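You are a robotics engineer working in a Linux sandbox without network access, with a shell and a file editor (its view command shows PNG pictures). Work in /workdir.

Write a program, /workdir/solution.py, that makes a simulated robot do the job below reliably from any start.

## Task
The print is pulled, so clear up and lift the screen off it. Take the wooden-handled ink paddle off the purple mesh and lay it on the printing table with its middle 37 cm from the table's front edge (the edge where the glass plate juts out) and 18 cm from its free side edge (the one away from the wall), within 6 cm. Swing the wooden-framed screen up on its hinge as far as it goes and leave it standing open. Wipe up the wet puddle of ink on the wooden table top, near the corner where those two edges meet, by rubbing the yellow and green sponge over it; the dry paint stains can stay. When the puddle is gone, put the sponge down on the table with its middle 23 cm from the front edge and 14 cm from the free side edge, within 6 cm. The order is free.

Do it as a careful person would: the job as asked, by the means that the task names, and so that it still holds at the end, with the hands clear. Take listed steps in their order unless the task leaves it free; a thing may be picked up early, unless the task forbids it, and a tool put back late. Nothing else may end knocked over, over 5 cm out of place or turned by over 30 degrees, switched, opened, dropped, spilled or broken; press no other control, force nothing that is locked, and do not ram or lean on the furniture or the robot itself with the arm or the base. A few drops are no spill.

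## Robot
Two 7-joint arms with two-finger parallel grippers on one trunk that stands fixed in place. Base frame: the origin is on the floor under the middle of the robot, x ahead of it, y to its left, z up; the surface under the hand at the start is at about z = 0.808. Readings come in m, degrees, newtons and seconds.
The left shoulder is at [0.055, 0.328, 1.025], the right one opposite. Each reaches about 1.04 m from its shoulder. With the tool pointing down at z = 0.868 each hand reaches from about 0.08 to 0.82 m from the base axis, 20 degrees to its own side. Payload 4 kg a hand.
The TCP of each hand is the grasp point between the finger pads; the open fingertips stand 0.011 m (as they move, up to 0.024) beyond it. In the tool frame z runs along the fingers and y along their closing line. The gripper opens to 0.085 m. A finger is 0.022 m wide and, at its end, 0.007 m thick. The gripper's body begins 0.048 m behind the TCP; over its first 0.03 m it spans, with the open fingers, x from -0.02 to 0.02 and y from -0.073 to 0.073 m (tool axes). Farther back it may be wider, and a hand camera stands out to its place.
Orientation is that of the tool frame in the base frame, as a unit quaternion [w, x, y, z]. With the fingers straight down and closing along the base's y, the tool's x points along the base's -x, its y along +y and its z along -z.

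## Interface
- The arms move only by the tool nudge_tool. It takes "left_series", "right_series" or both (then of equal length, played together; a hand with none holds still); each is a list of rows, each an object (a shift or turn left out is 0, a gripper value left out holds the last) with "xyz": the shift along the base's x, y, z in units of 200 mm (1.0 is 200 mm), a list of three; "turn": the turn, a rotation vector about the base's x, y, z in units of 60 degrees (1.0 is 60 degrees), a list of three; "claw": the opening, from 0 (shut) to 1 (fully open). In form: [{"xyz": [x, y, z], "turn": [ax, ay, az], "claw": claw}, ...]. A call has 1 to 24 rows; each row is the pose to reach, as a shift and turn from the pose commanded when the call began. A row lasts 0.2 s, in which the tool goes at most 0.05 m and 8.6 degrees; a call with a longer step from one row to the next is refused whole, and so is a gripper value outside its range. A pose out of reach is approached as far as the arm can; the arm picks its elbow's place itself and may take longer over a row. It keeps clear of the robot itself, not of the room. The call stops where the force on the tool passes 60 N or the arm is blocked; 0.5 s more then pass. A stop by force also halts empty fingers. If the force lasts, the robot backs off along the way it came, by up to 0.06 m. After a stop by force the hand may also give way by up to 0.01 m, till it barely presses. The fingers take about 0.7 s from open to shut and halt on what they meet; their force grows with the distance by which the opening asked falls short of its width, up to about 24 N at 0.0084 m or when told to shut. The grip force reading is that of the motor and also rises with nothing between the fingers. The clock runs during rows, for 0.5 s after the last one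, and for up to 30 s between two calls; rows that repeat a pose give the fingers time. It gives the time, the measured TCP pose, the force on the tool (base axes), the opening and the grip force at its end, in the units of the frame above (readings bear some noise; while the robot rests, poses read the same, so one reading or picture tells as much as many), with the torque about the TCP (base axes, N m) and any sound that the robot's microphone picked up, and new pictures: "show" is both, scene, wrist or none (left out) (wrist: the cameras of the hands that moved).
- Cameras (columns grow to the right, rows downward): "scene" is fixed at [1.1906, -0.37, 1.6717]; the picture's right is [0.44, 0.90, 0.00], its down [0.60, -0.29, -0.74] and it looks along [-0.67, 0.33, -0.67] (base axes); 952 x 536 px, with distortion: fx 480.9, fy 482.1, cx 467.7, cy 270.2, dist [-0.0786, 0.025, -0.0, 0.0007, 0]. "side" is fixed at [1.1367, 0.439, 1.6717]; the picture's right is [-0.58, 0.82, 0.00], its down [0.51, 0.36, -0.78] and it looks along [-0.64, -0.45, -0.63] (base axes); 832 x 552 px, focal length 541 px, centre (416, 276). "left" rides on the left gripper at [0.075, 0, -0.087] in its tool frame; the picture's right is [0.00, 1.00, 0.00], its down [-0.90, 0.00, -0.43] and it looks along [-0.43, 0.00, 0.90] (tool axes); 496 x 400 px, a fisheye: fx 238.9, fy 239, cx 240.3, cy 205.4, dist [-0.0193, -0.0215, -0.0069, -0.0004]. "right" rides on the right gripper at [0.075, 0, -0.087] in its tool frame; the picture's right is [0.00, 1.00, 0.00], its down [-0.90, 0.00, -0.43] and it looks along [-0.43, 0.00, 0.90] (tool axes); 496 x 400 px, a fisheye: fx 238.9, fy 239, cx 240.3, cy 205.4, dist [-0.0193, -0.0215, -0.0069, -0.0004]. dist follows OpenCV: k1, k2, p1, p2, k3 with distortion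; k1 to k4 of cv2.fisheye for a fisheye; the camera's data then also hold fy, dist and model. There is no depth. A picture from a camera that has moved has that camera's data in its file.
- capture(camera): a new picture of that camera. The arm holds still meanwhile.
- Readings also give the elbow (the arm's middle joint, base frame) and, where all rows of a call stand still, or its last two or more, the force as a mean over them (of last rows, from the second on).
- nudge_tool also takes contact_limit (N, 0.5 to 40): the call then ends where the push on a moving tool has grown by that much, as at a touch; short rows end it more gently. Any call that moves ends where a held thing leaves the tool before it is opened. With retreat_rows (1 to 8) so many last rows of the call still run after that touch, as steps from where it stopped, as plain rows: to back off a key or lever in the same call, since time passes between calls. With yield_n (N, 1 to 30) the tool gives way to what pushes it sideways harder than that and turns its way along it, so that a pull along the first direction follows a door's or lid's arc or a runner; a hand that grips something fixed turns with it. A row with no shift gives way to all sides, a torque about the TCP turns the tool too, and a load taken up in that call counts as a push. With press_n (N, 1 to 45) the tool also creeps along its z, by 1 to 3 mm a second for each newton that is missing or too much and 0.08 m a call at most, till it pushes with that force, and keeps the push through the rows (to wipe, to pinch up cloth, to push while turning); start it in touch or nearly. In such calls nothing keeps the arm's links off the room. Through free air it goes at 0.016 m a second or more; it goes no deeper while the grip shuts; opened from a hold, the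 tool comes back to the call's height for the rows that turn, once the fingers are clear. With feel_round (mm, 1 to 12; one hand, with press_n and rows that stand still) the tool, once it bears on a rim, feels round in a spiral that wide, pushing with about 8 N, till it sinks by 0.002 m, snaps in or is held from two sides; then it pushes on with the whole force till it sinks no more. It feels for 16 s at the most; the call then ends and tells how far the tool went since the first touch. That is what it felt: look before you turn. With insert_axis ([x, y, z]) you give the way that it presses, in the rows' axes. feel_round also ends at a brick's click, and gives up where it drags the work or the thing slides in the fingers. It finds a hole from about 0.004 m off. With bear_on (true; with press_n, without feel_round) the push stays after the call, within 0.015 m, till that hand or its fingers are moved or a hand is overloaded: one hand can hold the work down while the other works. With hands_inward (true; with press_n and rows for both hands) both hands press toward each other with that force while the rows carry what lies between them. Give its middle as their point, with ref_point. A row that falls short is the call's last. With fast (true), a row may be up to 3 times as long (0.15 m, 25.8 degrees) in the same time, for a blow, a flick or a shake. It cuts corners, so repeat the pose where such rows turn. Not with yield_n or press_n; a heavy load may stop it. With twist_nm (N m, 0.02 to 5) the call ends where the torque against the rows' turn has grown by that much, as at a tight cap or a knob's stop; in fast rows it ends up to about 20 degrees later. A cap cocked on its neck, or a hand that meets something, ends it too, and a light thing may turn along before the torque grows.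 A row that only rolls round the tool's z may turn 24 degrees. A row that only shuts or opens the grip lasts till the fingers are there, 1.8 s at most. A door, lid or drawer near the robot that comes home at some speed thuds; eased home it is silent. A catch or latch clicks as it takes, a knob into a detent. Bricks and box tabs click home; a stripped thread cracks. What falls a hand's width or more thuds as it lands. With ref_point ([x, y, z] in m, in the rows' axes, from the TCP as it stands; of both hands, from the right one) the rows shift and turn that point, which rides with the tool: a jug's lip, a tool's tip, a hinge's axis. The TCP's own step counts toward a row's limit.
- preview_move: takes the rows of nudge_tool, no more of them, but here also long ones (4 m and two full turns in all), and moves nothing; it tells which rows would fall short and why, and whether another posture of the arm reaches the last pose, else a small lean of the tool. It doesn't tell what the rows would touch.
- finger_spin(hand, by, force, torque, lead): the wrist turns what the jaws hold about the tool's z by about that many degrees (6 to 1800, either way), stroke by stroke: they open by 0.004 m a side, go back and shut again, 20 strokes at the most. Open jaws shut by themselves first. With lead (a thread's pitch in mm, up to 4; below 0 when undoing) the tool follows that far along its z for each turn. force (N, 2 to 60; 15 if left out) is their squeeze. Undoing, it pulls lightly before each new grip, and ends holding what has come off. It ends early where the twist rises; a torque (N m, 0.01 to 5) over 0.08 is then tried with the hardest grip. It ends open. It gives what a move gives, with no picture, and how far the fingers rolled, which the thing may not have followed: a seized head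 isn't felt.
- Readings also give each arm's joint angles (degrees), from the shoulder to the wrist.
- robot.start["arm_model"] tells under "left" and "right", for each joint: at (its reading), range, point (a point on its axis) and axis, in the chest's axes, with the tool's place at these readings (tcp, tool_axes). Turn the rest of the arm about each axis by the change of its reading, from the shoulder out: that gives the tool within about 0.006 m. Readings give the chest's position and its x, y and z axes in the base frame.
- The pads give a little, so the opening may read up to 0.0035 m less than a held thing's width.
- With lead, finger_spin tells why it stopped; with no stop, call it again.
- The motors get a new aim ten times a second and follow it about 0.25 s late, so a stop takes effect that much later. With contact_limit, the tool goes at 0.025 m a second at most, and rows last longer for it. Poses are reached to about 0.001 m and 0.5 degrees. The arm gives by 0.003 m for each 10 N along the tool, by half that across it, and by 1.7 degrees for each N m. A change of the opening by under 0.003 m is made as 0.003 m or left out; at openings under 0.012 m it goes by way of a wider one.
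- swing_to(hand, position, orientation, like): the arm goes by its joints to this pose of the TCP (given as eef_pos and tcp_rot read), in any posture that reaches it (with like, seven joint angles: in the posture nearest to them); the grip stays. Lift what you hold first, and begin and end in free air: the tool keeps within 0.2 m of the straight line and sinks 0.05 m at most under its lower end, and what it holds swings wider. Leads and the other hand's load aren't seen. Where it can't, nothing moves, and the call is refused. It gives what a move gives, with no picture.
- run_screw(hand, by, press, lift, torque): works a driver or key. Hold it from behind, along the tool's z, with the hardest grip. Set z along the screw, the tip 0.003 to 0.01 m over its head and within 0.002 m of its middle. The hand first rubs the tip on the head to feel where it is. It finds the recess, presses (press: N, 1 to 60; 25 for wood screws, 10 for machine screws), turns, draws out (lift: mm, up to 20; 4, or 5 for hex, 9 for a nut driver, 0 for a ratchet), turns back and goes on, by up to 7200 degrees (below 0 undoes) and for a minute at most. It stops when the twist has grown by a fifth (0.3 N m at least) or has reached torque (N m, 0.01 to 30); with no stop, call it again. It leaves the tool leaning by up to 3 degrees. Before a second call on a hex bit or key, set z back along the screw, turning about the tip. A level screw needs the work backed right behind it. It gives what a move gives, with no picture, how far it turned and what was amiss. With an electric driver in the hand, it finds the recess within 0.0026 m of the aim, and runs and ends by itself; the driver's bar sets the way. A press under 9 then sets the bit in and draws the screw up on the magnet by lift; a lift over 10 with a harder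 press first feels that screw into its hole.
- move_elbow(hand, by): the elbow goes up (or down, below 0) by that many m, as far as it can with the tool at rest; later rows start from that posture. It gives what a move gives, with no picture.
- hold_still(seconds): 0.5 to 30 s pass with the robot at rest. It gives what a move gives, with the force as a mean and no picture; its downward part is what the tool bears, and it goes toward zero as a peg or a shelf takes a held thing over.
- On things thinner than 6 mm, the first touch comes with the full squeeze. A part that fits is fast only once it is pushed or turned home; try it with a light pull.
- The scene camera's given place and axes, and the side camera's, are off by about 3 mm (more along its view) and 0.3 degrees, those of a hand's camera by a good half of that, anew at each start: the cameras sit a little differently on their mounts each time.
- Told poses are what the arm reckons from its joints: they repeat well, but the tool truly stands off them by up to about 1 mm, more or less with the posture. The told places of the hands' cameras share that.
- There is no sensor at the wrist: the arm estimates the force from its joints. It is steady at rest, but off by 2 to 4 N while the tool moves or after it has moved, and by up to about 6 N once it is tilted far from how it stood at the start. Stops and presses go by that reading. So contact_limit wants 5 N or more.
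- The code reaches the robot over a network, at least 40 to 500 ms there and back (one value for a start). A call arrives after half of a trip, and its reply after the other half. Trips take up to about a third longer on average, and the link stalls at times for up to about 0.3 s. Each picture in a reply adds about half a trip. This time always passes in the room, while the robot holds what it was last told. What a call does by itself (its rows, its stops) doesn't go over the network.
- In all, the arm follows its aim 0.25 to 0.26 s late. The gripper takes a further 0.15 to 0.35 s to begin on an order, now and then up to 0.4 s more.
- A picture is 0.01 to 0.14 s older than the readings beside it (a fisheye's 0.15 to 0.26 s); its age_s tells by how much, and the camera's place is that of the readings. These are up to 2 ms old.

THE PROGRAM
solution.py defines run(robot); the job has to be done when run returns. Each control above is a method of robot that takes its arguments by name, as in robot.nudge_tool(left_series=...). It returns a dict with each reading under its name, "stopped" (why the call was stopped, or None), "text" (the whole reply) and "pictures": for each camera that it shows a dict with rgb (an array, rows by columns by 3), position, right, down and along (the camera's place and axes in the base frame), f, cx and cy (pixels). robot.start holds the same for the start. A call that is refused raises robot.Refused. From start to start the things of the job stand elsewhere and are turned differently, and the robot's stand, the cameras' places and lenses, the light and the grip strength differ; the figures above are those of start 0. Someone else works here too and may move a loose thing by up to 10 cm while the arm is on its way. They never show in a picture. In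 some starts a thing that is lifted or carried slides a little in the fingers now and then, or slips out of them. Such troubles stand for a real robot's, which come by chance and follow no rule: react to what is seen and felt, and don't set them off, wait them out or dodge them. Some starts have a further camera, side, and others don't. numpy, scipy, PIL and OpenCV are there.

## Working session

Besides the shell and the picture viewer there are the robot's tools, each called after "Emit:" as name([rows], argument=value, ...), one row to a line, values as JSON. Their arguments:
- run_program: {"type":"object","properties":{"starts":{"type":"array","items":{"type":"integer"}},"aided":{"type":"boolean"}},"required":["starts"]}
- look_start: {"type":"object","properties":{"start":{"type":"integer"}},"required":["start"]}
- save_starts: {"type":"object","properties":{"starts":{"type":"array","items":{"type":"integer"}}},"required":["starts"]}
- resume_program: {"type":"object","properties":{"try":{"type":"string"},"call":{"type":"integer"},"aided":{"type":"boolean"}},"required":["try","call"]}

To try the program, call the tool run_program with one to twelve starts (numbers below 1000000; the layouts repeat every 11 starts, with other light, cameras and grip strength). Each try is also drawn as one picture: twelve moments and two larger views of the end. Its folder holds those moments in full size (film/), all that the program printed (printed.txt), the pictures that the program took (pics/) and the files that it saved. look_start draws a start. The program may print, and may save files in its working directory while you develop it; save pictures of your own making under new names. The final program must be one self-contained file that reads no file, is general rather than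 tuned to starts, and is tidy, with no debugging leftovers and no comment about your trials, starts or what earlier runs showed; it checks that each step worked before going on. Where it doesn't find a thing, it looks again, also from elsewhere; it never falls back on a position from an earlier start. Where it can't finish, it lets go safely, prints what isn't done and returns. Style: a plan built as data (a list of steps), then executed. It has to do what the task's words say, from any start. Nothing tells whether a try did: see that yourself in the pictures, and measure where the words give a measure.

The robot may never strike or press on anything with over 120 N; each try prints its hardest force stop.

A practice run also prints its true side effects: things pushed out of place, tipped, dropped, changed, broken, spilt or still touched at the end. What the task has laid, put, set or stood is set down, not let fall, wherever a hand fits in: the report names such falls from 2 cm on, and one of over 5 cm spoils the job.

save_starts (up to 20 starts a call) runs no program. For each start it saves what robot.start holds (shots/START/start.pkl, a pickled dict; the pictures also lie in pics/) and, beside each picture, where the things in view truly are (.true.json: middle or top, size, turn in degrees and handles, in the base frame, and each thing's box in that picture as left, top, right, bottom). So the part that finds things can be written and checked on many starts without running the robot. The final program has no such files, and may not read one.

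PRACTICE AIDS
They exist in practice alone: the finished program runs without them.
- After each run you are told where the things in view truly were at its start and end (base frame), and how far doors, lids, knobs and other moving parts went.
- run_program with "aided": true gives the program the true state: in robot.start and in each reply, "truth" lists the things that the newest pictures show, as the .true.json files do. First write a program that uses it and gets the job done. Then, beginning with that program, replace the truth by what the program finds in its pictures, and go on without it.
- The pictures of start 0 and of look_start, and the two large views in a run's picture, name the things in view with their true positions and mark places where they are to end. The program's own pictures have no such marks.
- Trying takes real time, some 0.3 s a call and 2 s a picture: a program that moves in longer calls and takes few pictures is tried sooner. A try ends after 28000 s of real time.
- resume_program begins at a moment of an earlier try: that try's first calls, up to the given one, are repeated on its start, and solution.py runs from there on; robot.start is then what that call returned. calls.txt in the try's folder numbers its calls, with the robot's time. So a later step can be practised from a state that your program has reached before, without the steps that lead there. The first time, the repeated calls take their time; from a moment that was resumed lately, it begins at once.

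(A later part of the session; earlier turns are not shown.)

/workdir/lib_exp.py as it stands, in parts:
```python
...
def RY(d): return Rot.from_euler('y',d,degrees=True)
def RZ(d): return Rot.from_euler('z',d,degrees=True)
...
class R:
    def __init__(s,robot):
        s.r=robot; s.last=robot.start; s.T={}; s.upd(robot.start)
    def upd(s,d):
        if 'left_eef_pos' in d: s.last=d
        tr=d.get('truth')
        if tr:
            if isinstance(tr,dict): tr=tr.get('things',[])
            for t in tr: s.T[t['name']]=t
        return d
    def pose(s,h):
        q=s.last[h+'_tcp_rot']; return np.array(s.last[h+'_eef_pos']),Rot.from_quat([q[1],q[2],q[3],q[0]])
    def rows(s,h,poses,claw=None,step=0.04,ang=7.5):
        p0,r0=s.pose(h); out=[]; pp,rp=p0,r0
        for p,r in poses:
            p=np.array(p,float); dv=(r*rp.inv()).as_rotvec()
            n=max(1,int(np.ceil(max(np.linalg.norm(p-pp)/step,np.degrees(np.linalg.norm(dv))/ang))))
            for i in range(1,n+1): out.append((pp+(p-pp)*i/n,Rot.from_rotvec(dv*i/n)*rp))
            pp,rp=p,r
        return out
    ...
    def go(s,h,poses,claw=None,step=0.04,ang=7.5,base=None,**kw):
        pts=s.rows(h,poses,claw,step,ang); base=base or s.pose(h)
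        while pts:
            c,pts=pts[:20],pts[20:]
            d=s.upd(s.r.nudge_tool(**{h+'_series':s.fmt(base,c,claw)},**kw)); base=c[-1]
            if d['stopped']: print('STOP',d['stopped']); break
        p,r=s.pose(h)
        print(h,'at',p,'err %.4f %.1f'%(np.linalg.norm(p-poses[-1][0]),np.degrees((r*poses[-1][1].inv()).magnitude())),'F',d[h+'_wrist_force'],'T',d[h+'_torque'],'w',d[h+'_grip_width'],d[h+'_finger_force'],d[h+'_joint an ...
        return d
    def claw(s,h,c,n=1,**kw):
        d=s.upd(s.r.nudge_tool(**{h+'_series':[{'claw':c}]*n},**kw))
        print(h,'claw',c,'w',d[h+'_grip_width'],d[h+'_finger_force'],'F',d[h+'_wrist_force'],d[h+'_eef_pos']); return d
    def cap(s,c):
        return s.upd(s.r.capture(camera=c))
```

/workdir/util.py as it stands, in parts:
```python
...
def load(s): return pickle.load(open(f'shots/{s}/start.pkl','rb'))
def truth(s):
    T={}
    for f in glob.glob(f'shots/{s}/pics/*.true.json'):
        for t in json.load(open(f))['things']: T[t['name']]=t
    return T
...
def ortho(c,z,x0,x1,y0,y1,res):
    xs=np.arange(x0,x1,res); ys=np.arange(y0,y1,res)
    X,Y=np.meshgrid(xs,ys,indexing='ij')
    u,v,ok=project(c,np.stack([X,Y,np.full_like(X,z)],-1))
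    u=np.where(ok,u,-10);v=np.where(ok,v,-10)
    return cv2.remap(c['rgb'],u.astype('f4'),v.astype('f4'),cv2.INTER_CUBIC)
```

Emit:
run_program(starts=[0], aided=true)

```text
start 0: the program ran to its end; ended at 100 s after 46 calls; force stops 0; side effects: screen was not taken as far as it goes; sponge was laid on the spill, not wiped over it; picture: runs/003_start0/film.png
truly, at the start (base frame, m): ink paddle middle [0.729, -0.237, 0.816], turned -90.0 degrees; left side of the printing table top [0.66, 0.14, 0.8], turned -90.0 degrees; printing screen middle [0.719, -0.303, 0.825], turned to -0.0 degrees (shut 0.0, open 68.0); sponge middle [0.699, 0.207, 0.816]; black shirt panel middle [0.604, -0.356, 0.805], its own corners [[0.34, -0.156, 0.805], [0.336, -0.554, 0.805], [0.869, -0.528, 0.805], [0.869, -0.191, 0.805]], 100% lying open
truly, at the end (base frame, m): ink paddle middle [0.567, 0.071, 0.806], turned -88.0 degrees; left side of the printing table top [0.66, 0.14, 0.8], turned -90.0 degrees; printing screen middle [0.719, -0.303, 0.825], turned to -0.0 degrees (shut 0.0, open 68.0); sponge middle [0.699, 0.207, 0.816]; black shirt panel middle [0.604, -0.356, 0.805], its own corners [[0.34, -0.156, 0.805], [0.336, -0.554, 0.805], [0.869, -0.528, 0.805], [0.869, -0.191, 0.805]], 100% lying open
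truly, parts that move: printing screen turns from 0 (shut) to 68 (open) degrees: -0 at the start, -0 to 27.9 on the way, -0 at the end
08 0.0795 0.9506] err 0.0011 0.3 F [-0.4, 0.2, -0.9] T [0.06, -0.11, -0.11] w 0.0721 0.1 [-128.4, -57.6, -129.5, 40.6, -40.6, 93.2, -111.8] 
right at [ 0.4206 -0.1992  0.9497] err 0.0009 0.3 F [-0.2, 0.7, 0.8] T [-0.1, -0.03, -0.16] w 0.0721 0.1 [-118.7, -27.2, -116.6, 105.1, -27.2, 64.5, -78.5] 
right at [ 0.4208 -0.2005  0.8447] err 0.0006 0.5 F [0.5, -0.6, -0.7] T [0.18, 0.11, -0.15] w 0.0721 0.0 [-126.3, -36.8, -125.6, 113.7, -39.0, 50.3, -67.8] 
right claw 0 w 0.0428 23.7 F [-0.4, 0.5, -0.5] [0.4211, -0.2003, 0.8447]
right at [ 0.4224 -0.2005  0.8775] err 0.0002 1.0 F [2.3, 1.1, -4.8] T [-0.14, 0.37, -0.26] w 0.0428 23.2 [-125.3, -35.7, -122.4, 108.4, -34.7, 59.3, -71.3] 
3 [2.9, 1.3, -4.7] [-0.14, 0.4, -0.25]
3.0
right claw 0.85 w 0.0728 0.1 F [-1.0, 0.3, -0.7] [0.4221, -0.2005, 0.8776]
-0.0
right at [ 0.421  -0.2006  0.844 ] err 0.0007 0.6 F [0.0, -0.2, 0.8] T [0.05, 0.08, -0.1] w 0.0728 0.1 [-126.3, -37.4, -125.2, 113.1, -39.2, 51.4, -67.4] 
right claw 0 w 0.0432 23.8 F [-0.5, -0.8, 0.9] [0.4213, -0.2006, 0.8444]
right at [ 0.4321 -0.2007  0.9526] err 0.0005 1.7 F [2.1, 0.8, -5.4] T [-0.11, 0.9, -0.53] w 0.0432 24.1 [-126.8, -33.2, -119.9, 95.7, -28.1, 76.8, -76.6] 
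10 [2.2, 0.8, -5.5] [-0.12, 0.88, -0.53]
9.9
right claw 0.85 w 0.0721 0.0 F [0.5, 0.3, -0.1] [0.432, -0.1999, 0.9538]
-0.0
right at [ 0.421  -0.2001  0.844 ] err 0.0008 0.3 F [-0.2, 0.8, 0.7] T [-0.07, -0.04, -0.06] w 0.0721 0.0 [-126.4, -37.1, -125.4, 113.4, -39.4, 50.8, -67.4] 
right claw 0 w 0.0428 23.8 F [0.4, 0.9, 1.0] [0.4212, -0.201, 0.8438]
right at [ 0.4617 -0.2012  1.0585] err 0.0017 1.4 F [-2.1, -2.3, -4.4] T [-0.21, 0.48, -0.11] w 0.0448 23.7 [-135.9, -34.6, -121.5, 71.5, -26.0, 102.3, -79.7] 
20 [-2.1, -2.4, -4.7] [-0.29, 0.32, -0.22]
20.0
right claw 0.85 w 0.0728 0.1 F [-1.7, -0.3, 0.3] [0.4628, -0.2013, 1.0602]
-0.0
right at [ 0.4211 -0.1995  0.8417] err 0.0032 1.7 F [0.6, 0.0, 0.0] T [-0.12, 0.19, -0.07] w 0.0728 0.0 [-125.5, -36.5, -125.4, 115.2, -40.6, 48.0, -66.0] 
right claw 0 w 0.0432 22.8 F [2.1, 0.7, 0.3] [0.4207, -0.1995, 0.8421]
right at [ 0.4977 -0.1998  1.1365] err 0.0227 0.4 F [-5.4, 3.2, -3.1] T [-0.47, 1.02, -0.5] w 0.046 24.0 [-166.6, -35.3, -174.9, 43.3, -5.9, 119.7, -100.6] 
30 [-4.6, 3.2, -3.2] [-0.46, 1.06, -0.48]
27.9
right claw 0.85 w 0.0728 0.0 F [0.7, 0.1, 0.2] [0.4966, -0.2001, 1.1355]
-0.0
right at [ 0.5001 -0.2006  1.1387] err 0.3045 16.1 F [0.8, -0.4, -0.1] T [-0.05, 0.16, -0.09] w 0.0728 0.0 [-167.2, -33.8, -176.2, 44.9, -5.3, 117.4, -100.2]
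```

```bash
cd /workdir; head -14 runs/003_start0/printed.txt | cut -c1-220; ls runs/003_start0/pics | tr '\n' ' '
cat > mont.py <<'E'
import sys,glob
from PIL import Image, ImageDraw
out=sys.argv[1]; cols=int(sys.argv[2]); sc=float(sys.argv[3]); fs=sys.argv[4:]
ims=[Image.open(f).convert('RGB') for f in fs]
w=int(max(i.size[0] for i in ims)*sc);h=int(max(i.size[1] for i in ims)*sc)
W=Image.new('RGB',(w*cols,h*((len(ims)+cols-1)//cols)))
for k,(i,f) in enumerate(zip(ims,fs)):
    i=i.resize((int(i.size[0]*sc),int(i.size[1]*sc)),Image.LANCZOS); ImageDraw.Draw(i).text((2,2),f[-28:],fill=(255,255,0))
    W.paste(i,((k%cols)*w,(k//cols)*h))
W.save(out)
E
python3 mont.py o.png 3 1 runs/002_start0/pics/004_left.png $(ls runs/003_start0/pics/*_right.png | tail -n +2 | head -8)
```

```text
right at [ 0.7293 -0.1969  0.9293] err 0.0008 0.1 F [-0.1, 0.2, 0.1] T [-0.02, -0.11, -0.09] w 0.0512 0.1 [-161.7, -64.2, -131.7, 26.3, -42.6, 97.1, -88.8] 
right at [ 0.7286 -0.1977  0.8708] err 0.0011 0.1 F [0.5, -0.6, 1.3] T [0.07, 0.13, -0.09] w 0.0512 0.1 [-159.5, -65.8, -133.3, 35.3, -41.7, 88.6, -85.8] 
STOP stopped in row 11 (right hand): the force on the tool changed by as much as was asked; the commanded pose now lies on the row's line, as far along as the tool got
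right at [ 0.7295 -0.1963  0.8319] err 0.0319 0.2 F [0.8, 0.7, 1.2] T [-0.03, 0.12, 0.05] w 0.0512 0.0 [-158.3, -68.2, -132.6, 38.4, -43.4, 84.4, -84.3] 
right at [ 0.7282 -0.1974  0.8375] err 0.0010 0.2 F [0.2, 0.0, -0.4] T [0.08, 0.01, -0.21] w 0.0512 0.0 [-158.3, -67.7, -132.4, 38.5, -43.3, 84.9, -84.2] 
right claw 0 w 0.02 23.8 F [0.4, 0.1, -0.4] [0.7284, -0.1972, 0.8379]
right at [ 0.7284 -0.1968  0.8997] err 0.0007 0.4 F [-0.3, 0.7, -1.2] T [-0.02, -0.03, -0.15] w 0.02 23.8 [-159.5, -64.6, -130.8, 32.7, -43.2, 92.0, -86.4] 
{'name': 'ink paddle', 'centre': [0.729, -0.237, 0.878], 'size': [0.22, 0.036, 0.012], 'yaw': -90.0, 'tilt': 0, 'foot_top_z': [0.872, 0.884]}
right at [0.5605 0.0798 0.8999] err 0.0005 0.4 F [0.0, -0.9, -0.5] T [0.22, -0.08, -0.15] w 0.02 23.7 [-126.7, -60.1, -129.1, 46.4, -42.1, 87.3, -108.9] 
right at [0.56   0.0801 0.8417] err 0.0017 0.5 F [-1.1, 0.0, 4.6] T [-0.21, -0.11, -0.07] w 0.02 23.9 [-125.6, -62.7, -130.9, 52.5, -43.3, 79.3, -106.4] 
STOP stopped in row 3 (right hand): the force on the tool changed by as much as was asked; the commanded pose now lies on the row's line, as far along as the tool got
right at [0.5599 0.0805 0.8417] err 0.0417 0.4 F [-0.6, 0.8, 0.5] T [-0.07, -0.25, -0.2] w 0.02 23.6 [-125.4, -62.8, -130.6, 52.6, -43.6, 79.3, -106.4] 
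right claw 0.6 w 0.0512 0.1 F [-0.8, 0.5, 0.3] [0.5595, 0.0797, 0.8416]
right at [0.5608 0.0795 0.9506] err 0.0011 0.3 F [-0.4, 0.2, -0.9] T [0.06, -0.11, -0.11] w 0.0721 0.1 [-128.4, -57.6, -129.5, 40.6, -40.6, 93.2, -111.8] 
000_left.json 000_left.png 000_right.json 000_right.png 000_scene.json 000_scene.png 000_side.json 000_side.png 001_right.json 001_right.png 002_right.json 002_right.png 004_right.json 004_right.png 006_right.json 006_right.png 008_right.json 008_right.png 009_right.json 009_right.png 013_right.json 013_right.png 014_right.json 014_right.png 022_scene.json 022_scene.png 026_scene.json 026_scene.png 032_scene.json 032_scene.png 036_scene.json 036_scene.png 043_scene.json 043_scene.png 047_scene.json 047_scene.png 055_scene.json 055_scene.png 059_scene.json 059_scene.png 
```

View /workdir/o.png

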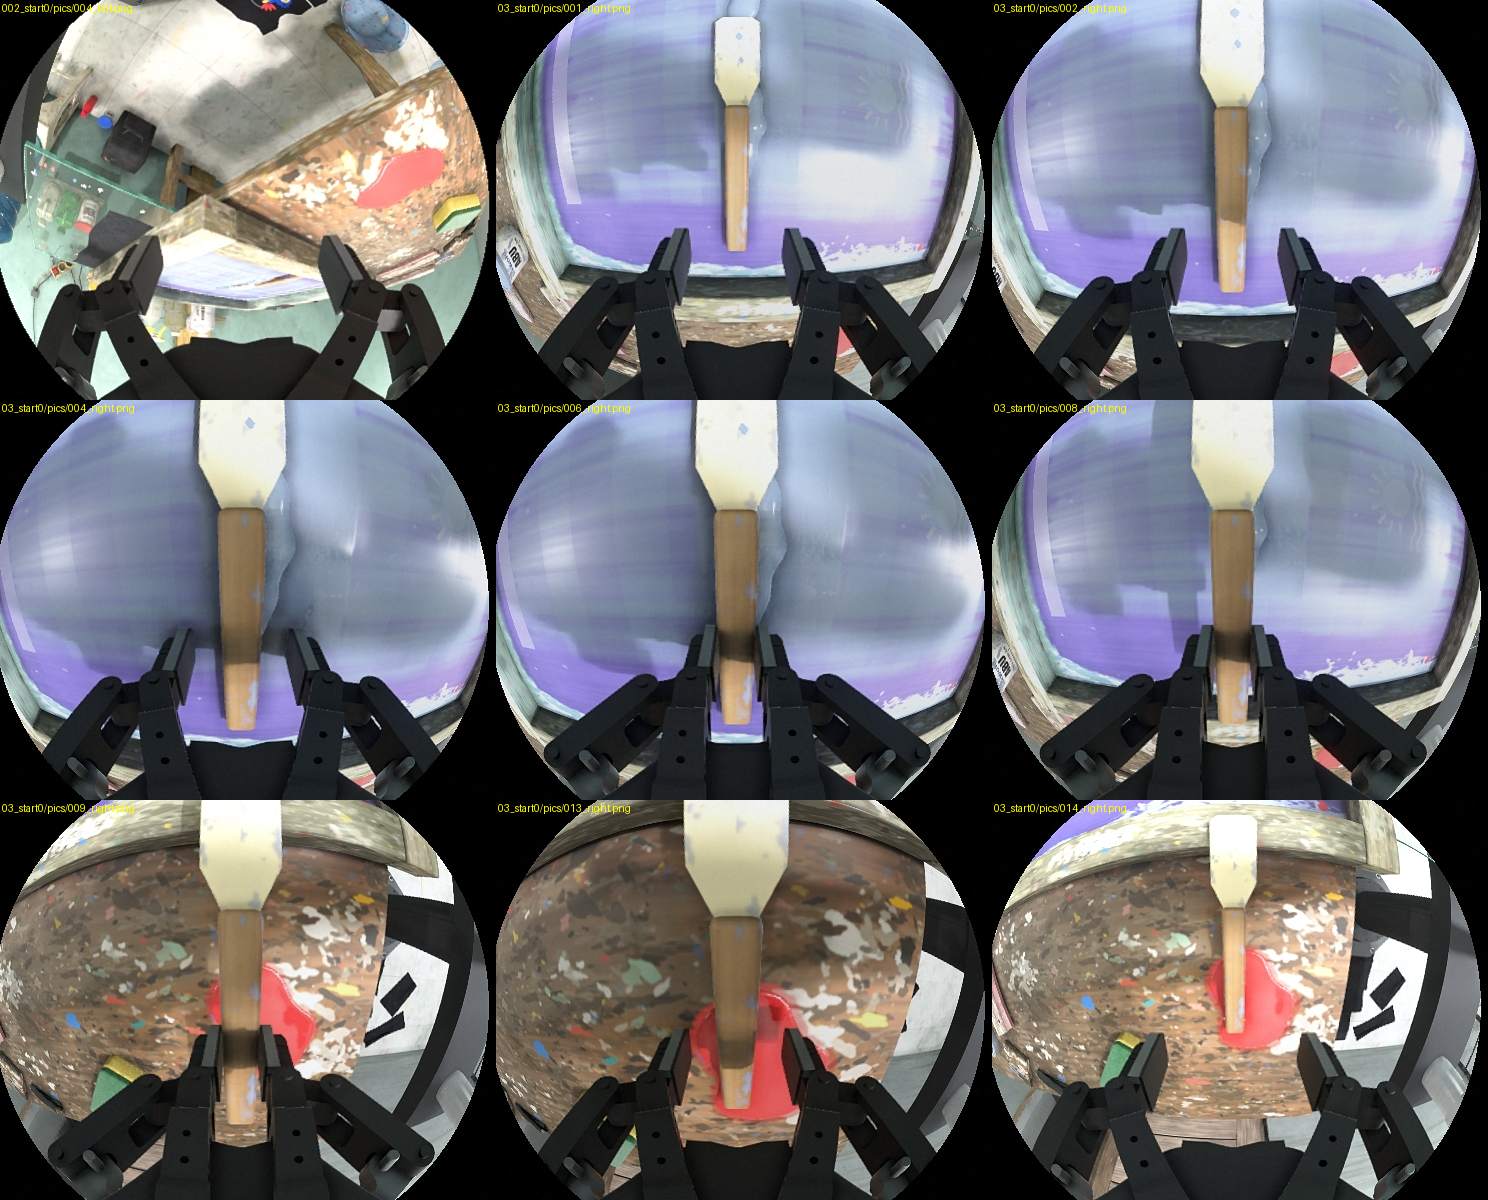

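```bash
cd /workdir; cat > kin.py <<'E'
import numpy as np
from scipy.spatial.transform import Rotation as Rot
from scipy.optimize import least_squares
def fk(m,q,chest=np.array([0,0,1.0248])):
    R=np.eye(3); t=np.zeros(3); pts=[]
    for a,p,ax,qq in zip(m['at'],m['point'],m['axis'],q):
        p=np.array(p); pts.append(R@p+t+chest)
        r=Rot.from_rotvec(np.radians(qq-a)*np.array(ax)/np.linalg.norm(ax)).as_matrix()
        t=R@(p-r@p)+t; R=R@r
    return R@np.array(m['tcp'])+t+chest, R@np.array(m['tool_axes']).T, np.array(pts)
E
python3 -c "
from util import *; from kin import *
np.set_printoptions(precision=3,suppress=True)
d=load(0)
for h in('left','right'):
    m=d['arm_model'][h]
    for q in ([0,0,0,2,0,0,0],[0,20,0,80,0,80,0],[30,20,0,80,0,80,0],[0,20,0,80,0,80,30],[0,20,30,80,0,80,0]):
        p,R,pts=fk(m,q); print(h,q,p,'x',R[:,0],'z',R[:,2],'el',pts[3],'wr',pts[5])
p,R,_=fk(d['arm_model']['left'],[-89.4, -27.9, -110.8, 136.3, -99.3, 33.5, -77.6]); print(p,Rot.from_matrix(R).as_quat())
"
for s in 1 5 9; do python3 -c "
from util import *
print(load($s)['arm_model']['left']['at'],load($s)['arm_model']['right']['at'])"; done
```

```text
left [0, 0, 0, 2, 0, 0, 0] [0.082 0.329 2.069] x [-0.999 -0.     0.035] z [0.035 0.    0.999] el [0.06  0.335 1.446] wr [0.071 0.329 1.76 ]
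left [0, 20, 0, 80, 0, 80, 0] [0.514 0.329 1.056] x [ 1.  0. -0.] z [-0. -0. -1.] el [0.204 0.335 1.42 ] wr [0.514 0.329 1.366]
left [30, 20, 0, 80, 0, 80, 0] [0.452 0.102 1.056] x [ 0.866 -0.5   -0.   ] z [-0. -0. -1.] el [0.187 0.263 1.42 ] wr [0.452 0.102 1.366]
left [0, 20, 0, 80, 0, 80, 30] [0.514 0.329 1.056] x [ 0.866 -0.5   -0.   ] z [-0. -0. -1.] el [0.204 0.335 1.42 ] wr [0.514 0.329 1.366]
left [0, 20, 30, 80, 0, 80, 0] [0.467 0.538 1.073] x [0.882 0.47  0.043] z [-0.043  0.171 -0.984] el [0.207 0.336 1.419] wr [0.481 0.485 1.378]
right [0, 0, 0, 2, 0, 0, 0] [ 0.082 -0.329  2.069] x [-0.999  0.     0.035] z [ 0.035 -0.     0.999] el [ 0.06  -0.335  1.446] wr [ 0.071 -0.329  1.76 ]
right [0, 20, 0, 80, 0, 80, 0] [ 0.514 -0.329  1.056] x [ 1. -0.  0.] z [ 0. -0. -1.] el [ 0.204 -0.335  1.42 ] wr [ 0.514 -0.329  1.366]
right [30, 20, 0, 80, 0, 80, 0] [ 0.452 -0.102  1.056] x [0.866 0.5   0.   ] z [ 0. -0. -1.] el [ 0.187 -0.263  1.42 ] wr [ 0.452 -0.102  1.366]
right [0, 20, 0, 80, 0, 80, 30] [ 0.514 -0.329  1.056] x [0.866 0.5   0.   ] z [ 0. -0. -1.] el [ 0.204 -0.335  1.42 ] wr [ 0.514 -0.329  1.366]
right [0, 20, 30, 80, 0, 80, 0] [ 0.467 -0.538  1.073] x [ 0.882 -0.47   0.043] z [-0.043 -0.171 -0.984] el [ 0.207 -0.336  1.419] wr [ 0.481 -0.485  1.378]
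[0.369 0.034 0.9  ] [ 0.366  0.882 -0.114  0.275]
[-106.57, -14.67, -83.35, 89.78, -14.48, 91.77, -157.02] [-109.72, -22.18, -76.35, 89.76, -21.5, 95.16, -147.56]
[-106.58, -14.61, -83.38, 89.79, -14.57, 91.9, -157.06] [-109.71, -22.01, -76.29, 89.86, -21.51, 95.14, -147.56]
[-106.6, -14.61, -83.38, 89.81, -14.56, 91.88, -157.06] [-109.69, -22.04, -76.32, 89.84, -21.49, 95.14, -147.56]
```

Emit:
save_starts(starts=[20,21,22,23,24,25,26,27,28,29,30,31,32,33,34,35,36,37,38,39])

```text
shots/20: start.pkl, pics/000_scene.true.json, pics/000_right.true.json, pics/000_left.true.json, pics/000_side.true.json
shots/21: start.pkl, pics/000_scene.true.json, pics/000_right.true.json, pics/000_left.true.json, pics/000_side.true.json
shots/22: start.pkl, pics/000_scene.true.json, pics/000_right.true.json, pics/000_left.true.json, pics/000_side.true.json
shots/23: start.pkl, pics/000_scene.true.json, pics/000_right.true.json, pics/000_left.true.json, pics/000_side.true.json
shots/24: start.pkl, pics/000_scene.true.json, pics/000_right.true.json, pics/000_left.true.json, pics/000_side.true.json
shots/25: start.pkl, pics/000_scene.true.json, pics/000_right.true.json, pics/000_left.true.json, pics/000_side.true.json
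shots/26: start.pkl, pics/000_scene.true.json, pics/000_right.true.json, pics/000_left.true.json, pics/000_side.true.json
shots/27: start.pkl, pics/000_scene.true.json, pics/000_right.true.json, pics/000_left.true.json, pics/000_side.true.json
shots/28: start.pkl, pics/000_scene.true.json, pics/000_right.true.json, pics/000_left.true.json, pics/000_side.true.json
shots/29: start.pkl, pics/000_scene.true.json, pics/000_right.true.json, pics/000_left.true.json, pics/000_side.true.json
shots/30: start.pkl, pics/000_scene.true.json, pics/000_right.true.json, pics/000_left.true.json, pics/000_side.true.json
shots/31: start.pkl, pics/000_scene.true.json, pics/000_right.true.json, pics/000_left.true.json, pics/000_side.true.json
shots/32: start.pkl, pics/000_scene.true.json, pics/000_right.true.json, pics/000_left.true.json, pics/000_side.true.json
shots/33: start.pkl, pics/000_scene.true.json, pics/000_right.true.json, pics/000_left.true.json, pics/000_side.true.json
shots/34: start.pkl, pics/000_scene.true.json, pics/000_right.true.json, pics/000_left.true.json, pics/000_side.true.json
shots/35: start.pkl, pics/000_scene.true.json, pics/000_right.true.json, pics/000_left.true.json, pics/000_side.true.json
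shots/36: start.pkl, pics/000_scene.true.json, pics/000_right.true.json, pics/000_left.true.json, pics/000_side.true.json
shots/37: start.pkl, pics/000_scene.true.json, pics/000_right.true.json, pics/000_left.true.json, pics/000_side.true.json
shots/38: start.pkl, pics/000_scene.true.json, pics/000_right.true.json, pics/000_left.true.json, pics/000_side.true.json
shots/39: start.pkl, pics/000_scene.true.json, pics/000_right.true.json, pics/000_left.true.json, pics/000_side.true.json
```

```bash
cd /workdir; ls; python3 -c "
from util import *
ims=[]
for s in range(40):
    d=load(s); T=truth(s); pv=T['printing screen']['pivot']; f=pv[0]-0.615; e=pv[1]+0.62
    o=ortho(d['pictures']['scene'],0.8,f-0.04,f+0.32,e-0.38,e+0.04,0.002)[:180,:210].copy()
    cv2.putText(o,str(s)+('' if 'side' in d['pictures'] else ' noside'),(2,14),0,0.5,(255,255,0)); ims.append(o)
Image.fromarray(np.vstack([np.hstack(ims[i:i+8]) for i in range(0,40,8)])).save('o.png')
"
```

```text
e1.py
kin.py
lib_exp.py
m_a.png
m_b.png
mont.py
o.png
pics
runs
shots
show_truth.py
solution.py
start0
util.py
```

View /workdir/o.png

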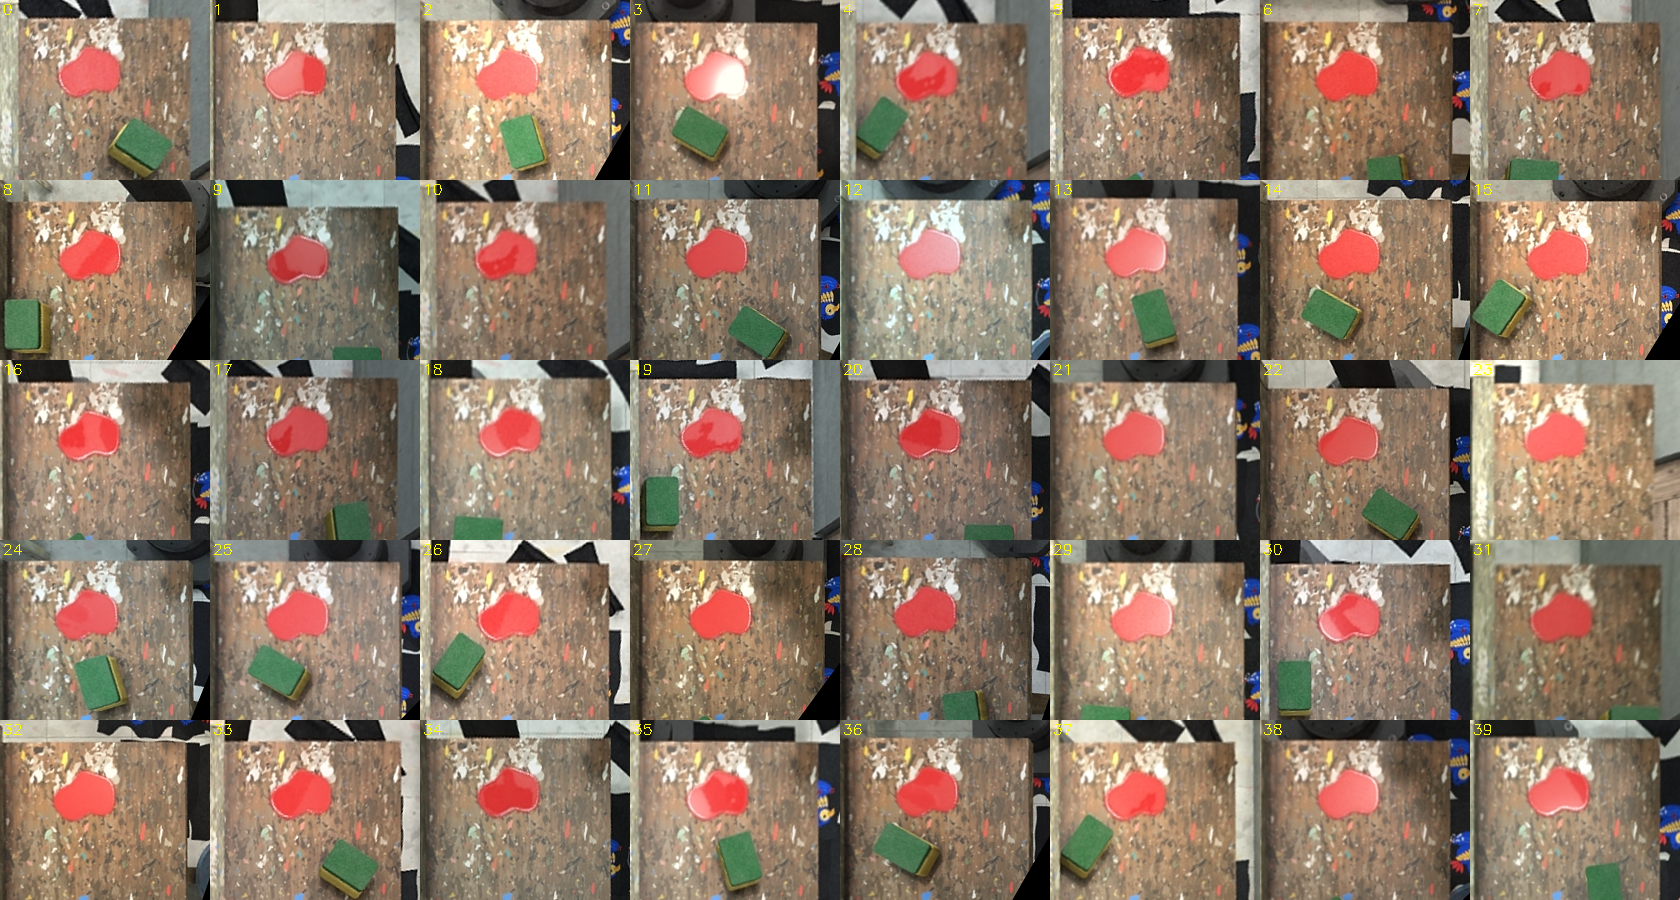

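```bash
cd /workdir; cat >> lib_exp.py <<'E'
UP=Rot.from_matrix([[1,0,0],[0,-1,0],[0,0,-1]])
def ori(yaw,tilt=0): return RZ(yaw)*RY(-tilt)*UP
def quat(r):
    q=r.as_quat(); return [float(q[3]),float(q[0]),float(q[1]),float(q[2])]
def swing(b,h,p,r,like):
    d=b.upd(b.r.swing_to(hand=h,position=list(map(float,p)),orientation=quat(r),like=like))
    print('swing',h,d['stopped'],d['clock'],d[h+'_eef_pos'],d[h+'_joint angles'],d[h+'_wrist_force'])
E
cat > e1.py <<'E'
def run(robot):
    b=R(robot)
    sc=b.T['printing screen']; piv=np.array(sc['pivot']); F=piv[0]-0.615; S=piv[1]+0.62
    sp=b.T['sponge']; c=np.array(sp['centre']); cs=np.array(sp['corners'])[:,:2]
    e=[cs[1]-cs[0],cs[2]-cs[1]]; e=max(e,key=np.linalg.norm); yaw=(np.degrees(np.arctan2(e[1],e[0]))+90)%180-90
    swing(b,'left',(0.5,0.30,1.08),ori(0),[0,20,0,80,0,80,0])
    swing(b,'right',(0.5,-0.33,1.08),ori(0),[0,20,0,80,0,80,0])
    b.go('left',[((F+0.15,S-0.18,1.08),ori(0,15))],show='wrist')
    b.cap('right')
    r=ori(yaw)
    b.go('left',[((c[0],c[1],0.92),r)],show='wrist')
    b.go('left',[((c[0],c[1],0.832),r)],show='wrist')
    b.claw('left',0,show='wrist')
    b.go('left',[((c[0],c[1],0.86),r)],show='wrist'); print(b.T['sponge'])
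    r=ori(0)
    b.go('left',[((F+0.11,S-0.21,0.86),r)],show='wrist')
    b.go('left',[((F+0.11,S-0.21,0.84),r)])
    for z in (0.836,0.833,0.830,0.827,0.824,0.821):
        b.go('left',[((F+0.11,S-0.21,z),r)]); 
    b.cap('left');b.cap('scene')
    b.go('left',[((F+0.11,S-0.21,0.88),r),((F+0.22,S-0.21,0.95),r)],show='both')
    b.go('left',[((F+0.11,S-0.30,0.85),r),((F+0.11,S-0.30,0.834),r)])
    d=b.upd(robot.nudge_tool(left_series=[{'xyz':[0,0,0]}]*6,press_n=8)); print(d['text'][:600])
    d=b.upd(robot.nudge_tool(left_series=[{'xyz':[0,0.05*i,0]} for i in range(1,19)],press_n=8,show='both')); print(d['text'][:600])
    p,_=b.pose('left')
    b.go('left',[(p+(0,0,0.04),r),((F+0.22,S-0.21,0.95),r)],show='both')
E
cat lib_exp.py e1.py > solution.py
```

```text
(no output)
```

Emit:
run_program(starts=[0], aided=true)

```text
start 0: the program ran to its end; ended at 56 s after 23 calls; force stops 1, the hardest at 60 N; side effects: sponge tipped; sponge is still touched; screen was not taken as far as it goes; picture: runs/005_start0/film.png
truly, at the start (base frame, m): ink paddle middle [0.729, -0.237, 0.816], turned -90.0 degrees; left side of the printing table top [0.66, 0.14, 0.8], turned -90.0 degrees; printing screen middle [0.719, -0.303, 0.825], turned to -0.0 degrees (shut 0.0, open 68.0); sponge middle [0.699, 0.207, 0.816]; black shirt panel middle [0.604, -0.356, 0.805], its own corners [[0.34, -0.156, 0.805], [0.336, -0.554, 0.805], [0.869, -0.528, 0.805], [0.869, -0.191, 0.805]], 100% lying open
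truly, at the end (base frame, m): ink paddle middle [0.729, -0.237, 0.816], turned -90.0 degrees; left side of the printing table top [0.66, 0.14, 0.8], turned -90.0 degrees; printing screen middle [0.719, -0.303, 0.825], turned to -0.0 degrees (shut 0.0, open 68.0); sponge middle [0.65, 0.127, 0.903]; black shirt panel middle [0.604, -0.356, 0.805], its own corners [[0.34, -0.156, 0.805], [0.336, -0.554, 0.805], [0.869, -0.528, 0.805], [0.869, -0.191, 0.805]], 100% lying open; black rag middle [0.898, 0.276, 0.806], its own corners [[0.87, 0.308, 0.8], [0.891, 0.307, 0.806], [0.944, 0.264, 0.806], [0.932, 0.285, 0.8]], 36% lying open; small squeegee middle [1.006, 0.246, 0.81], turned -28.0 degrees; pink squeegee middle [1.02, 0.071, 0.81], turned 106.0 degrees
truly, parts that move: printing screen turns from 0 (shut) to 68 (open) degrees: -0 at the start, -0 to -0 on the way, -0 at the end
0040 0.5 F [0.8, -6.8, 19.3] T [-0.17, 0.04, -0.01] w 0.006 11.8 [21.5, 41.9, -5.5, 86.2, 4.9, 51.7, -28.5] 
left at [0.541  0.1085 0.8344] err 0.0048 0.5 F [0.0, -6.8, 25.1] T [-0.37, -0.03, 0.01] w 0.006 11.8 [21.1, 42.1, -5.6, 86.2, 4.7, 51.4, -28.3] 
left at [0.5416 0.1082 0.8327] err 0.0062 0.4 F [-0.8, -8.0, 34.0] T [-0.35, -0.03, 0.04] w 0.006 10.7 [21.2, 42.4, -5.6, 86.1, 4.8, 51.4, -28.1] 
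left at [0.5419 0.1084 0.8312] err 0.0076 0.4 F [-1.1, -8.9, 45.5] T [-0.26, -0.01, 0.14] w 0.006 10.9 [21.2, 42.5, -5.6, 86.2, 4.8, 51.1, -28.2] 
STOP stopped in row 1 (left hand): the force on the tool passed its limit at 60 N (the readings are from after the stop); the commanded pose is now the measured one
left at [0.5443 0.1038 0.8384] err 0.0190 1.1 F [-3.0, -3.3, 13.4] T [-0.12, -0.02, 0.07] w 0.006 11.2 [21.6, 42.0, -5.5, 85.5, 4.7, 51.7, -28.3] 
left at [0.6488 0.1143 0.9411] err 0.0100 0.8 F [-0.8, -0.2, 0.0] T [-0.04, -0.08, 0.02] w 0.0064 11.7 [18.2, 49.8, -4.8, 48.9, 3.6, 82.2, -21.8] 
left at [0.5417 0.0178 0.8404] err 0.0070 0.8 F [0.4, -1.4, 9.4] T [0.17, -0.15, 0.06] w 0.0056 10.2 [30.7, 46.4, -4.4, 75.6, 4.3, 57.5, -36.1] 
clock: 48.0
left_eef_pos: [0.5416, 0.0181, 0.8409]
left_tcp_rot: [0.0, 1.0, 0.001, 0.006]
left_wrist_force: [0.0, -2.0, 8.3]
left_mean force: [0.19, -1.87, 8.71]
left_torque: [0.17, -0.25, 0.02]
left_grip_width: 0.0056
left_finger_force: 10.2
left_joint angles: [30.6, 46.3, -4.4, 75.6, 4.3, 57.6, -36.0]
left_elbow: [0.3239, 0.1798, 1.3161]
right_eef_pos: [0.5, -0.33, 1.0804]
right_tcp_rot: [0.002, 1.0, -0.001, 0.001]
right_wrist_force: [-1.1, 0.0, -0.7]
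right_mean force: [-1.01, 0.06, -0.71]
right_torque: [-0.04, -0.16, -0.07]
right_grip_width: 0.0853
right_finger_force: 0.0
right_joint angles
clock: 52.5
left_eef_pos: [0.5406, 0.1958, 0.8422]
left_tcp_rot: [0.003, 1.0, 0.0, 0.005]
left_wrist_force: [-0.2, -5.9, 8.2]
left_torque: [0.18, -0.02, 0.03]
left_grip_width: 0.0056
left_finger_force: 10.4
left_joint angles: [11.9, 38.0, -5.4, 92.9, 4.2, 48.5, -18.9]
left_elbow: [0.314, 0.2821, 1.3569]
right_eef_pos: [0.5, -0.3301, 1.0804]
right_tcp_rot: [0.002, 1.0, -0.001, 0.001]
right_wrist_force: [-0.9, 0.2, -0.7]
right_torque: [-0.08, -0.15, -0.08]
right_grip_width: 0.0853
right_finger_force: 0.2
right_joint angles: [-1.0, 17.6, -1.4, 79.0, 0.6, 83.3, -0.4]
right_elbow: [0.1869, -0.338, 
left at [0.649  0.1143 0.9467] err 0.0055 0.8 F [-0.6, -0.1, 1.5] T [-0.03, 0.02, 0.03] w 0.006 11.1 [18.7, 49.5, -4.1, 48.4, 3.7, 82.8, -22.1]
```

```bash
cd /workdir; head -14 runs/005_start0/printed.txt | cut -c1-250; python3 mont.py o.png 4 0.9 $(ls runs/005_start0/pics/*_left.png | tail -n +2) $(ls runs/005_start0/pics/*_right.png | tail -n 1)
```

```text
swing left None 8.6 [0.4996, 0.2998, 1.0804] [2.9, 17.6, -1.0, 78.9, 0.1, 83.2, -3.9] [-1.1, 0.5, 1.0]
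swing right None 17.1 [0.5001, -0.3302, 1.0802] [-1.0, 17.7, -1.4, 78.9, 0.6, 83.3, -0.4] [0.5, 0.0, 0.0]
left at [0.5799 0.1406 1.0788] err 0.0013 0.6 F [-0.7, 1.5, -0.3] T [-0.26, -0.12, -0.05] w 0.0853 0.1 [21.4, 23.8, -3.1, 72.0, 8.1, 71.2, -25.9] 
left at [0.699  0.2065 0.9205] err 0.0007 0.3 F [-0.5, -1.1, 0.3] T [0.18, 0.0, -0.1] w 0.0853 0.1 [13.5, 53.5, 7.8, 44.7, -6.2, 81.9, -64.0] 
left at [0.6994 0.2068 0.8324] err 0.0006 0.2 F [0.0, -0.5, 0.5] T [0.08, 0.08, 0.01] w 0.0853 0.0 [13.7, 57.7, 7.6, 52.5, -6.8, 70.2, -63.8] 
left claw 0 w 0.0212 20.7 F [-1.8, 0.6, 9.4] [0.7008, 0.2065, 0.8395]
left at [0.697  0.2075 0.8532] err 0.0071 0.4 F [-1.0, -0.1, 0.3] T [0.04, 0.0, 0.0] w 0.0156 10.0 [13.7, 56.5, 7.8, 51.2, -6.6, 73.1, -63.9] 
{'name': 'sponge', 'centre': [0.696, 0.208, 0.821], 'corners': [[0.745, 0.224, 0.814], [0.688, 0.257, 0.81], [0.648, 0.193, 0.812], [0.703, 0.157, 0.813]], 'top_z': 0.842}
left at [0.5397 0.1099 0.8597] err 0.0004 0.4 F [0.5, -0.6, 1.5] T [0.0, 0.11, -0.03] w 0.0068 13.6 [20.8, 40.2, -6.1, 84.6, 4.6, 55.7, -27.7] 
left at [0.5419 0.1071 0.8459] err 0.0068 0.5 F [-0.4, -2.1, 10.7] T [0.01, 0.12, -0.02] w 0.0068 12.8 [21.0, 41.3, -5.9, 85.2, 4.5, 53.3, -28.2] 
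left at [0.5412 0.1071 0.8396] err 0.0048 0.5 F [0.0, -6.1, 14.3] T [-0.08, 0.08, 0.17] w 0.006 11.2 [21.3, 41.8, -5.7, 85.7, 4.8, 52.5, -28.3] 
left at [0.5407 0.1082 0.8365] err 0.0040 0.5 F [0.8, -6.8, 19.3] T [-0.17, 0.04, -0.01] w 0.006 11.8 [21.5, 41.9, -5.5, 86.2, 4.9, 51.7, -28.5] 
left at [0.541  0.1085 0.8344] err 0.0048 0.5 F [0.0, -6.8, 25.1] T [-0.37, -0.03, 0.01] w 0.006 11.8 [21.1, 42.1, -5.6, 86.2, 4.7, 51.4, -28.3] 
left at [0.5416 0.1082 0.8327] err 0.0062 0.4 F [-0.8, -8.0, 34.0] T [-0.35, -0.03, 0.04] w 0.006 10.7 [21.2, 42.4, -5.6, 86.1, 4.8, 51.4, -28.1] 
```

View /workdir/o.png

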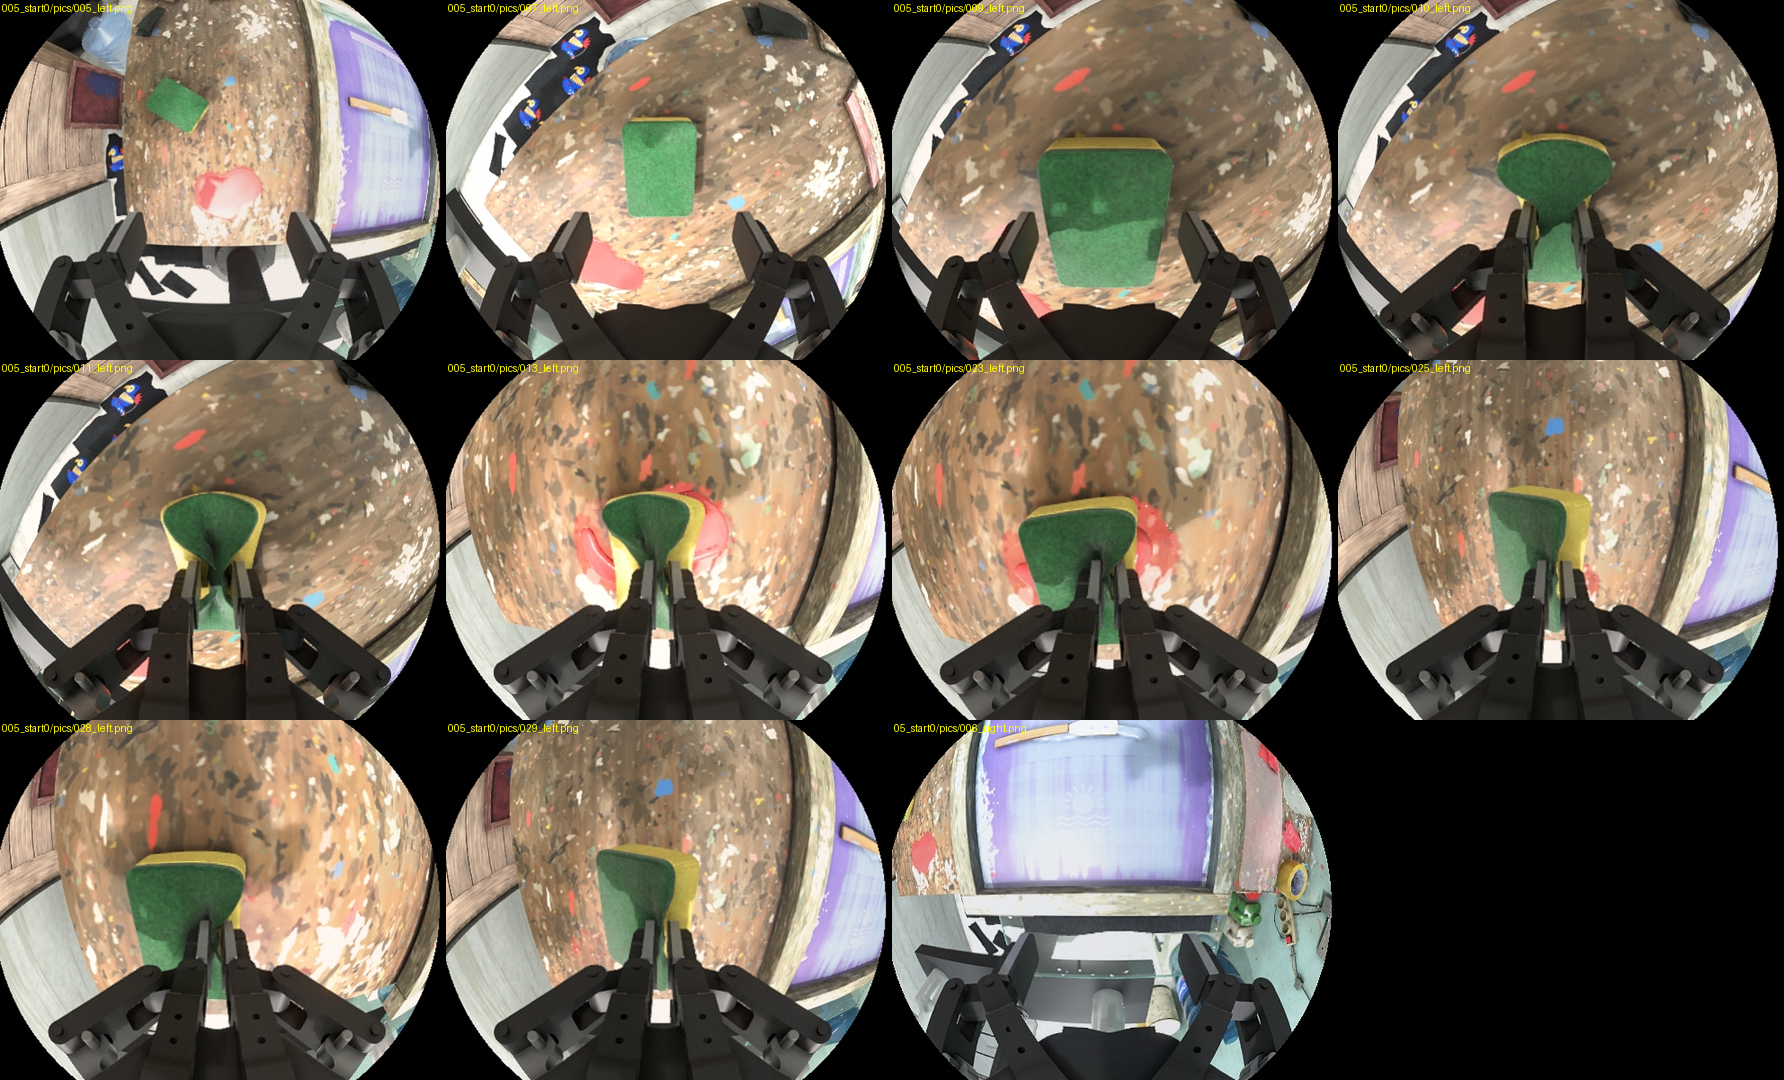

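```bash
cd /workdir; python3 - <<'E'
s=open('lib_exp.py').read()
s=s.replace("s.r=robot; s.last","s.cmd={}; s.r=robot; s.last")
s=s.replace("p0,r0=s.pose(h); out=[]","p0,r0=s.cmd.get(h) or s.pose(h); out=[]")
s=s.replace("base=base or s.pose(h)","base=s.cmd.get(h) or s.pose(h)")
s=s.replace("            if d['stopped']: print('STOP',d['stopped']); break\n","            s.cmd[h]=base\n            if 'press_n' in kw: s.cmd[h]=None\n            if d['stopped']: print('STOP',d['stopped']); s.cmd[h]=None; break\n")
s=s.replace("    print('swing'","    b.cmd[h]=(np.array(p,float),r)\n    print('swing'")
open('lib_exp.py','w').write(s)
E
cat > e1.py <<'E'
def run(robot):
    b=R(robot)
    sc=b.T['printing screen']; piv=np.array(sc['pivot']); F=piv[0]-0.615; S=piv[1]+0.62
    sp=b.T['sponge']; c=np.array(sp['centre']); cs=np.array(sp['corners'])[:,:2]
    e=[cs[1]-cs[0],cs[2]-cs[1]]; e=max(e,key=np.linalg.norm); yaw=(np.degrees(np.arctan2(e[1],e[0]))+90)%180-90
    swing(b,'left',(0.5,0.30,1.08),ori(0),[0,20,0,80,0,80,0])
    r=ori(yaw)
    b.go('left',[((c[0],c[1],0.92),r)])
    b.go('left',[((c[0],c[1],0.830),r)])
    for w in (0.055,0.05,0.045,0.04):
        b.claw('left',w/0.085)
    b.cap('left')
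    b.go('left',[((c[0],c[1],0.86),r)],show='wrist'); print(b.T['sponge'])
    r=ori(0)
    x=F+0.085
    for x in (F+0.11,F+0.08,F+0.14):
        b.go('left',[((x,S-0.30,0.86),r),((x,S-0.30,0.835),r)])
        p=b.cmd['left'][0]
        b.go('left',[(p,r)]*6,press_n=6)
        p=b.pose('left')[0]
        b.go('left',[(p+(0,0.18,0),r)],press_n=6,step=0.01,show='wrist'); print(b.T['sponge'])
        p=b.pose('left')[0]
        b.go('left',[(p+(0,0,0.04),r),((F+0.03,S-0.21,0.90),r)],show='both'); print(b.T['sponge'])
    b.go('left',[((F+0.23,S-0.14,0.86),r),((F+0.23,S-0.14,0.831),r)])
    b.claw('left',1,show='wrist'); print(b.T['sponge'])
    b.go('left',[((F+0.23,S-0.14,0.90),r),((F+0.08,S-0.21,0.97),ori(0,15))],show='both'); print(b.T['sponge'])
E
cat lib_exp.py e1.py > solution.py
```

```text
(no output)
```

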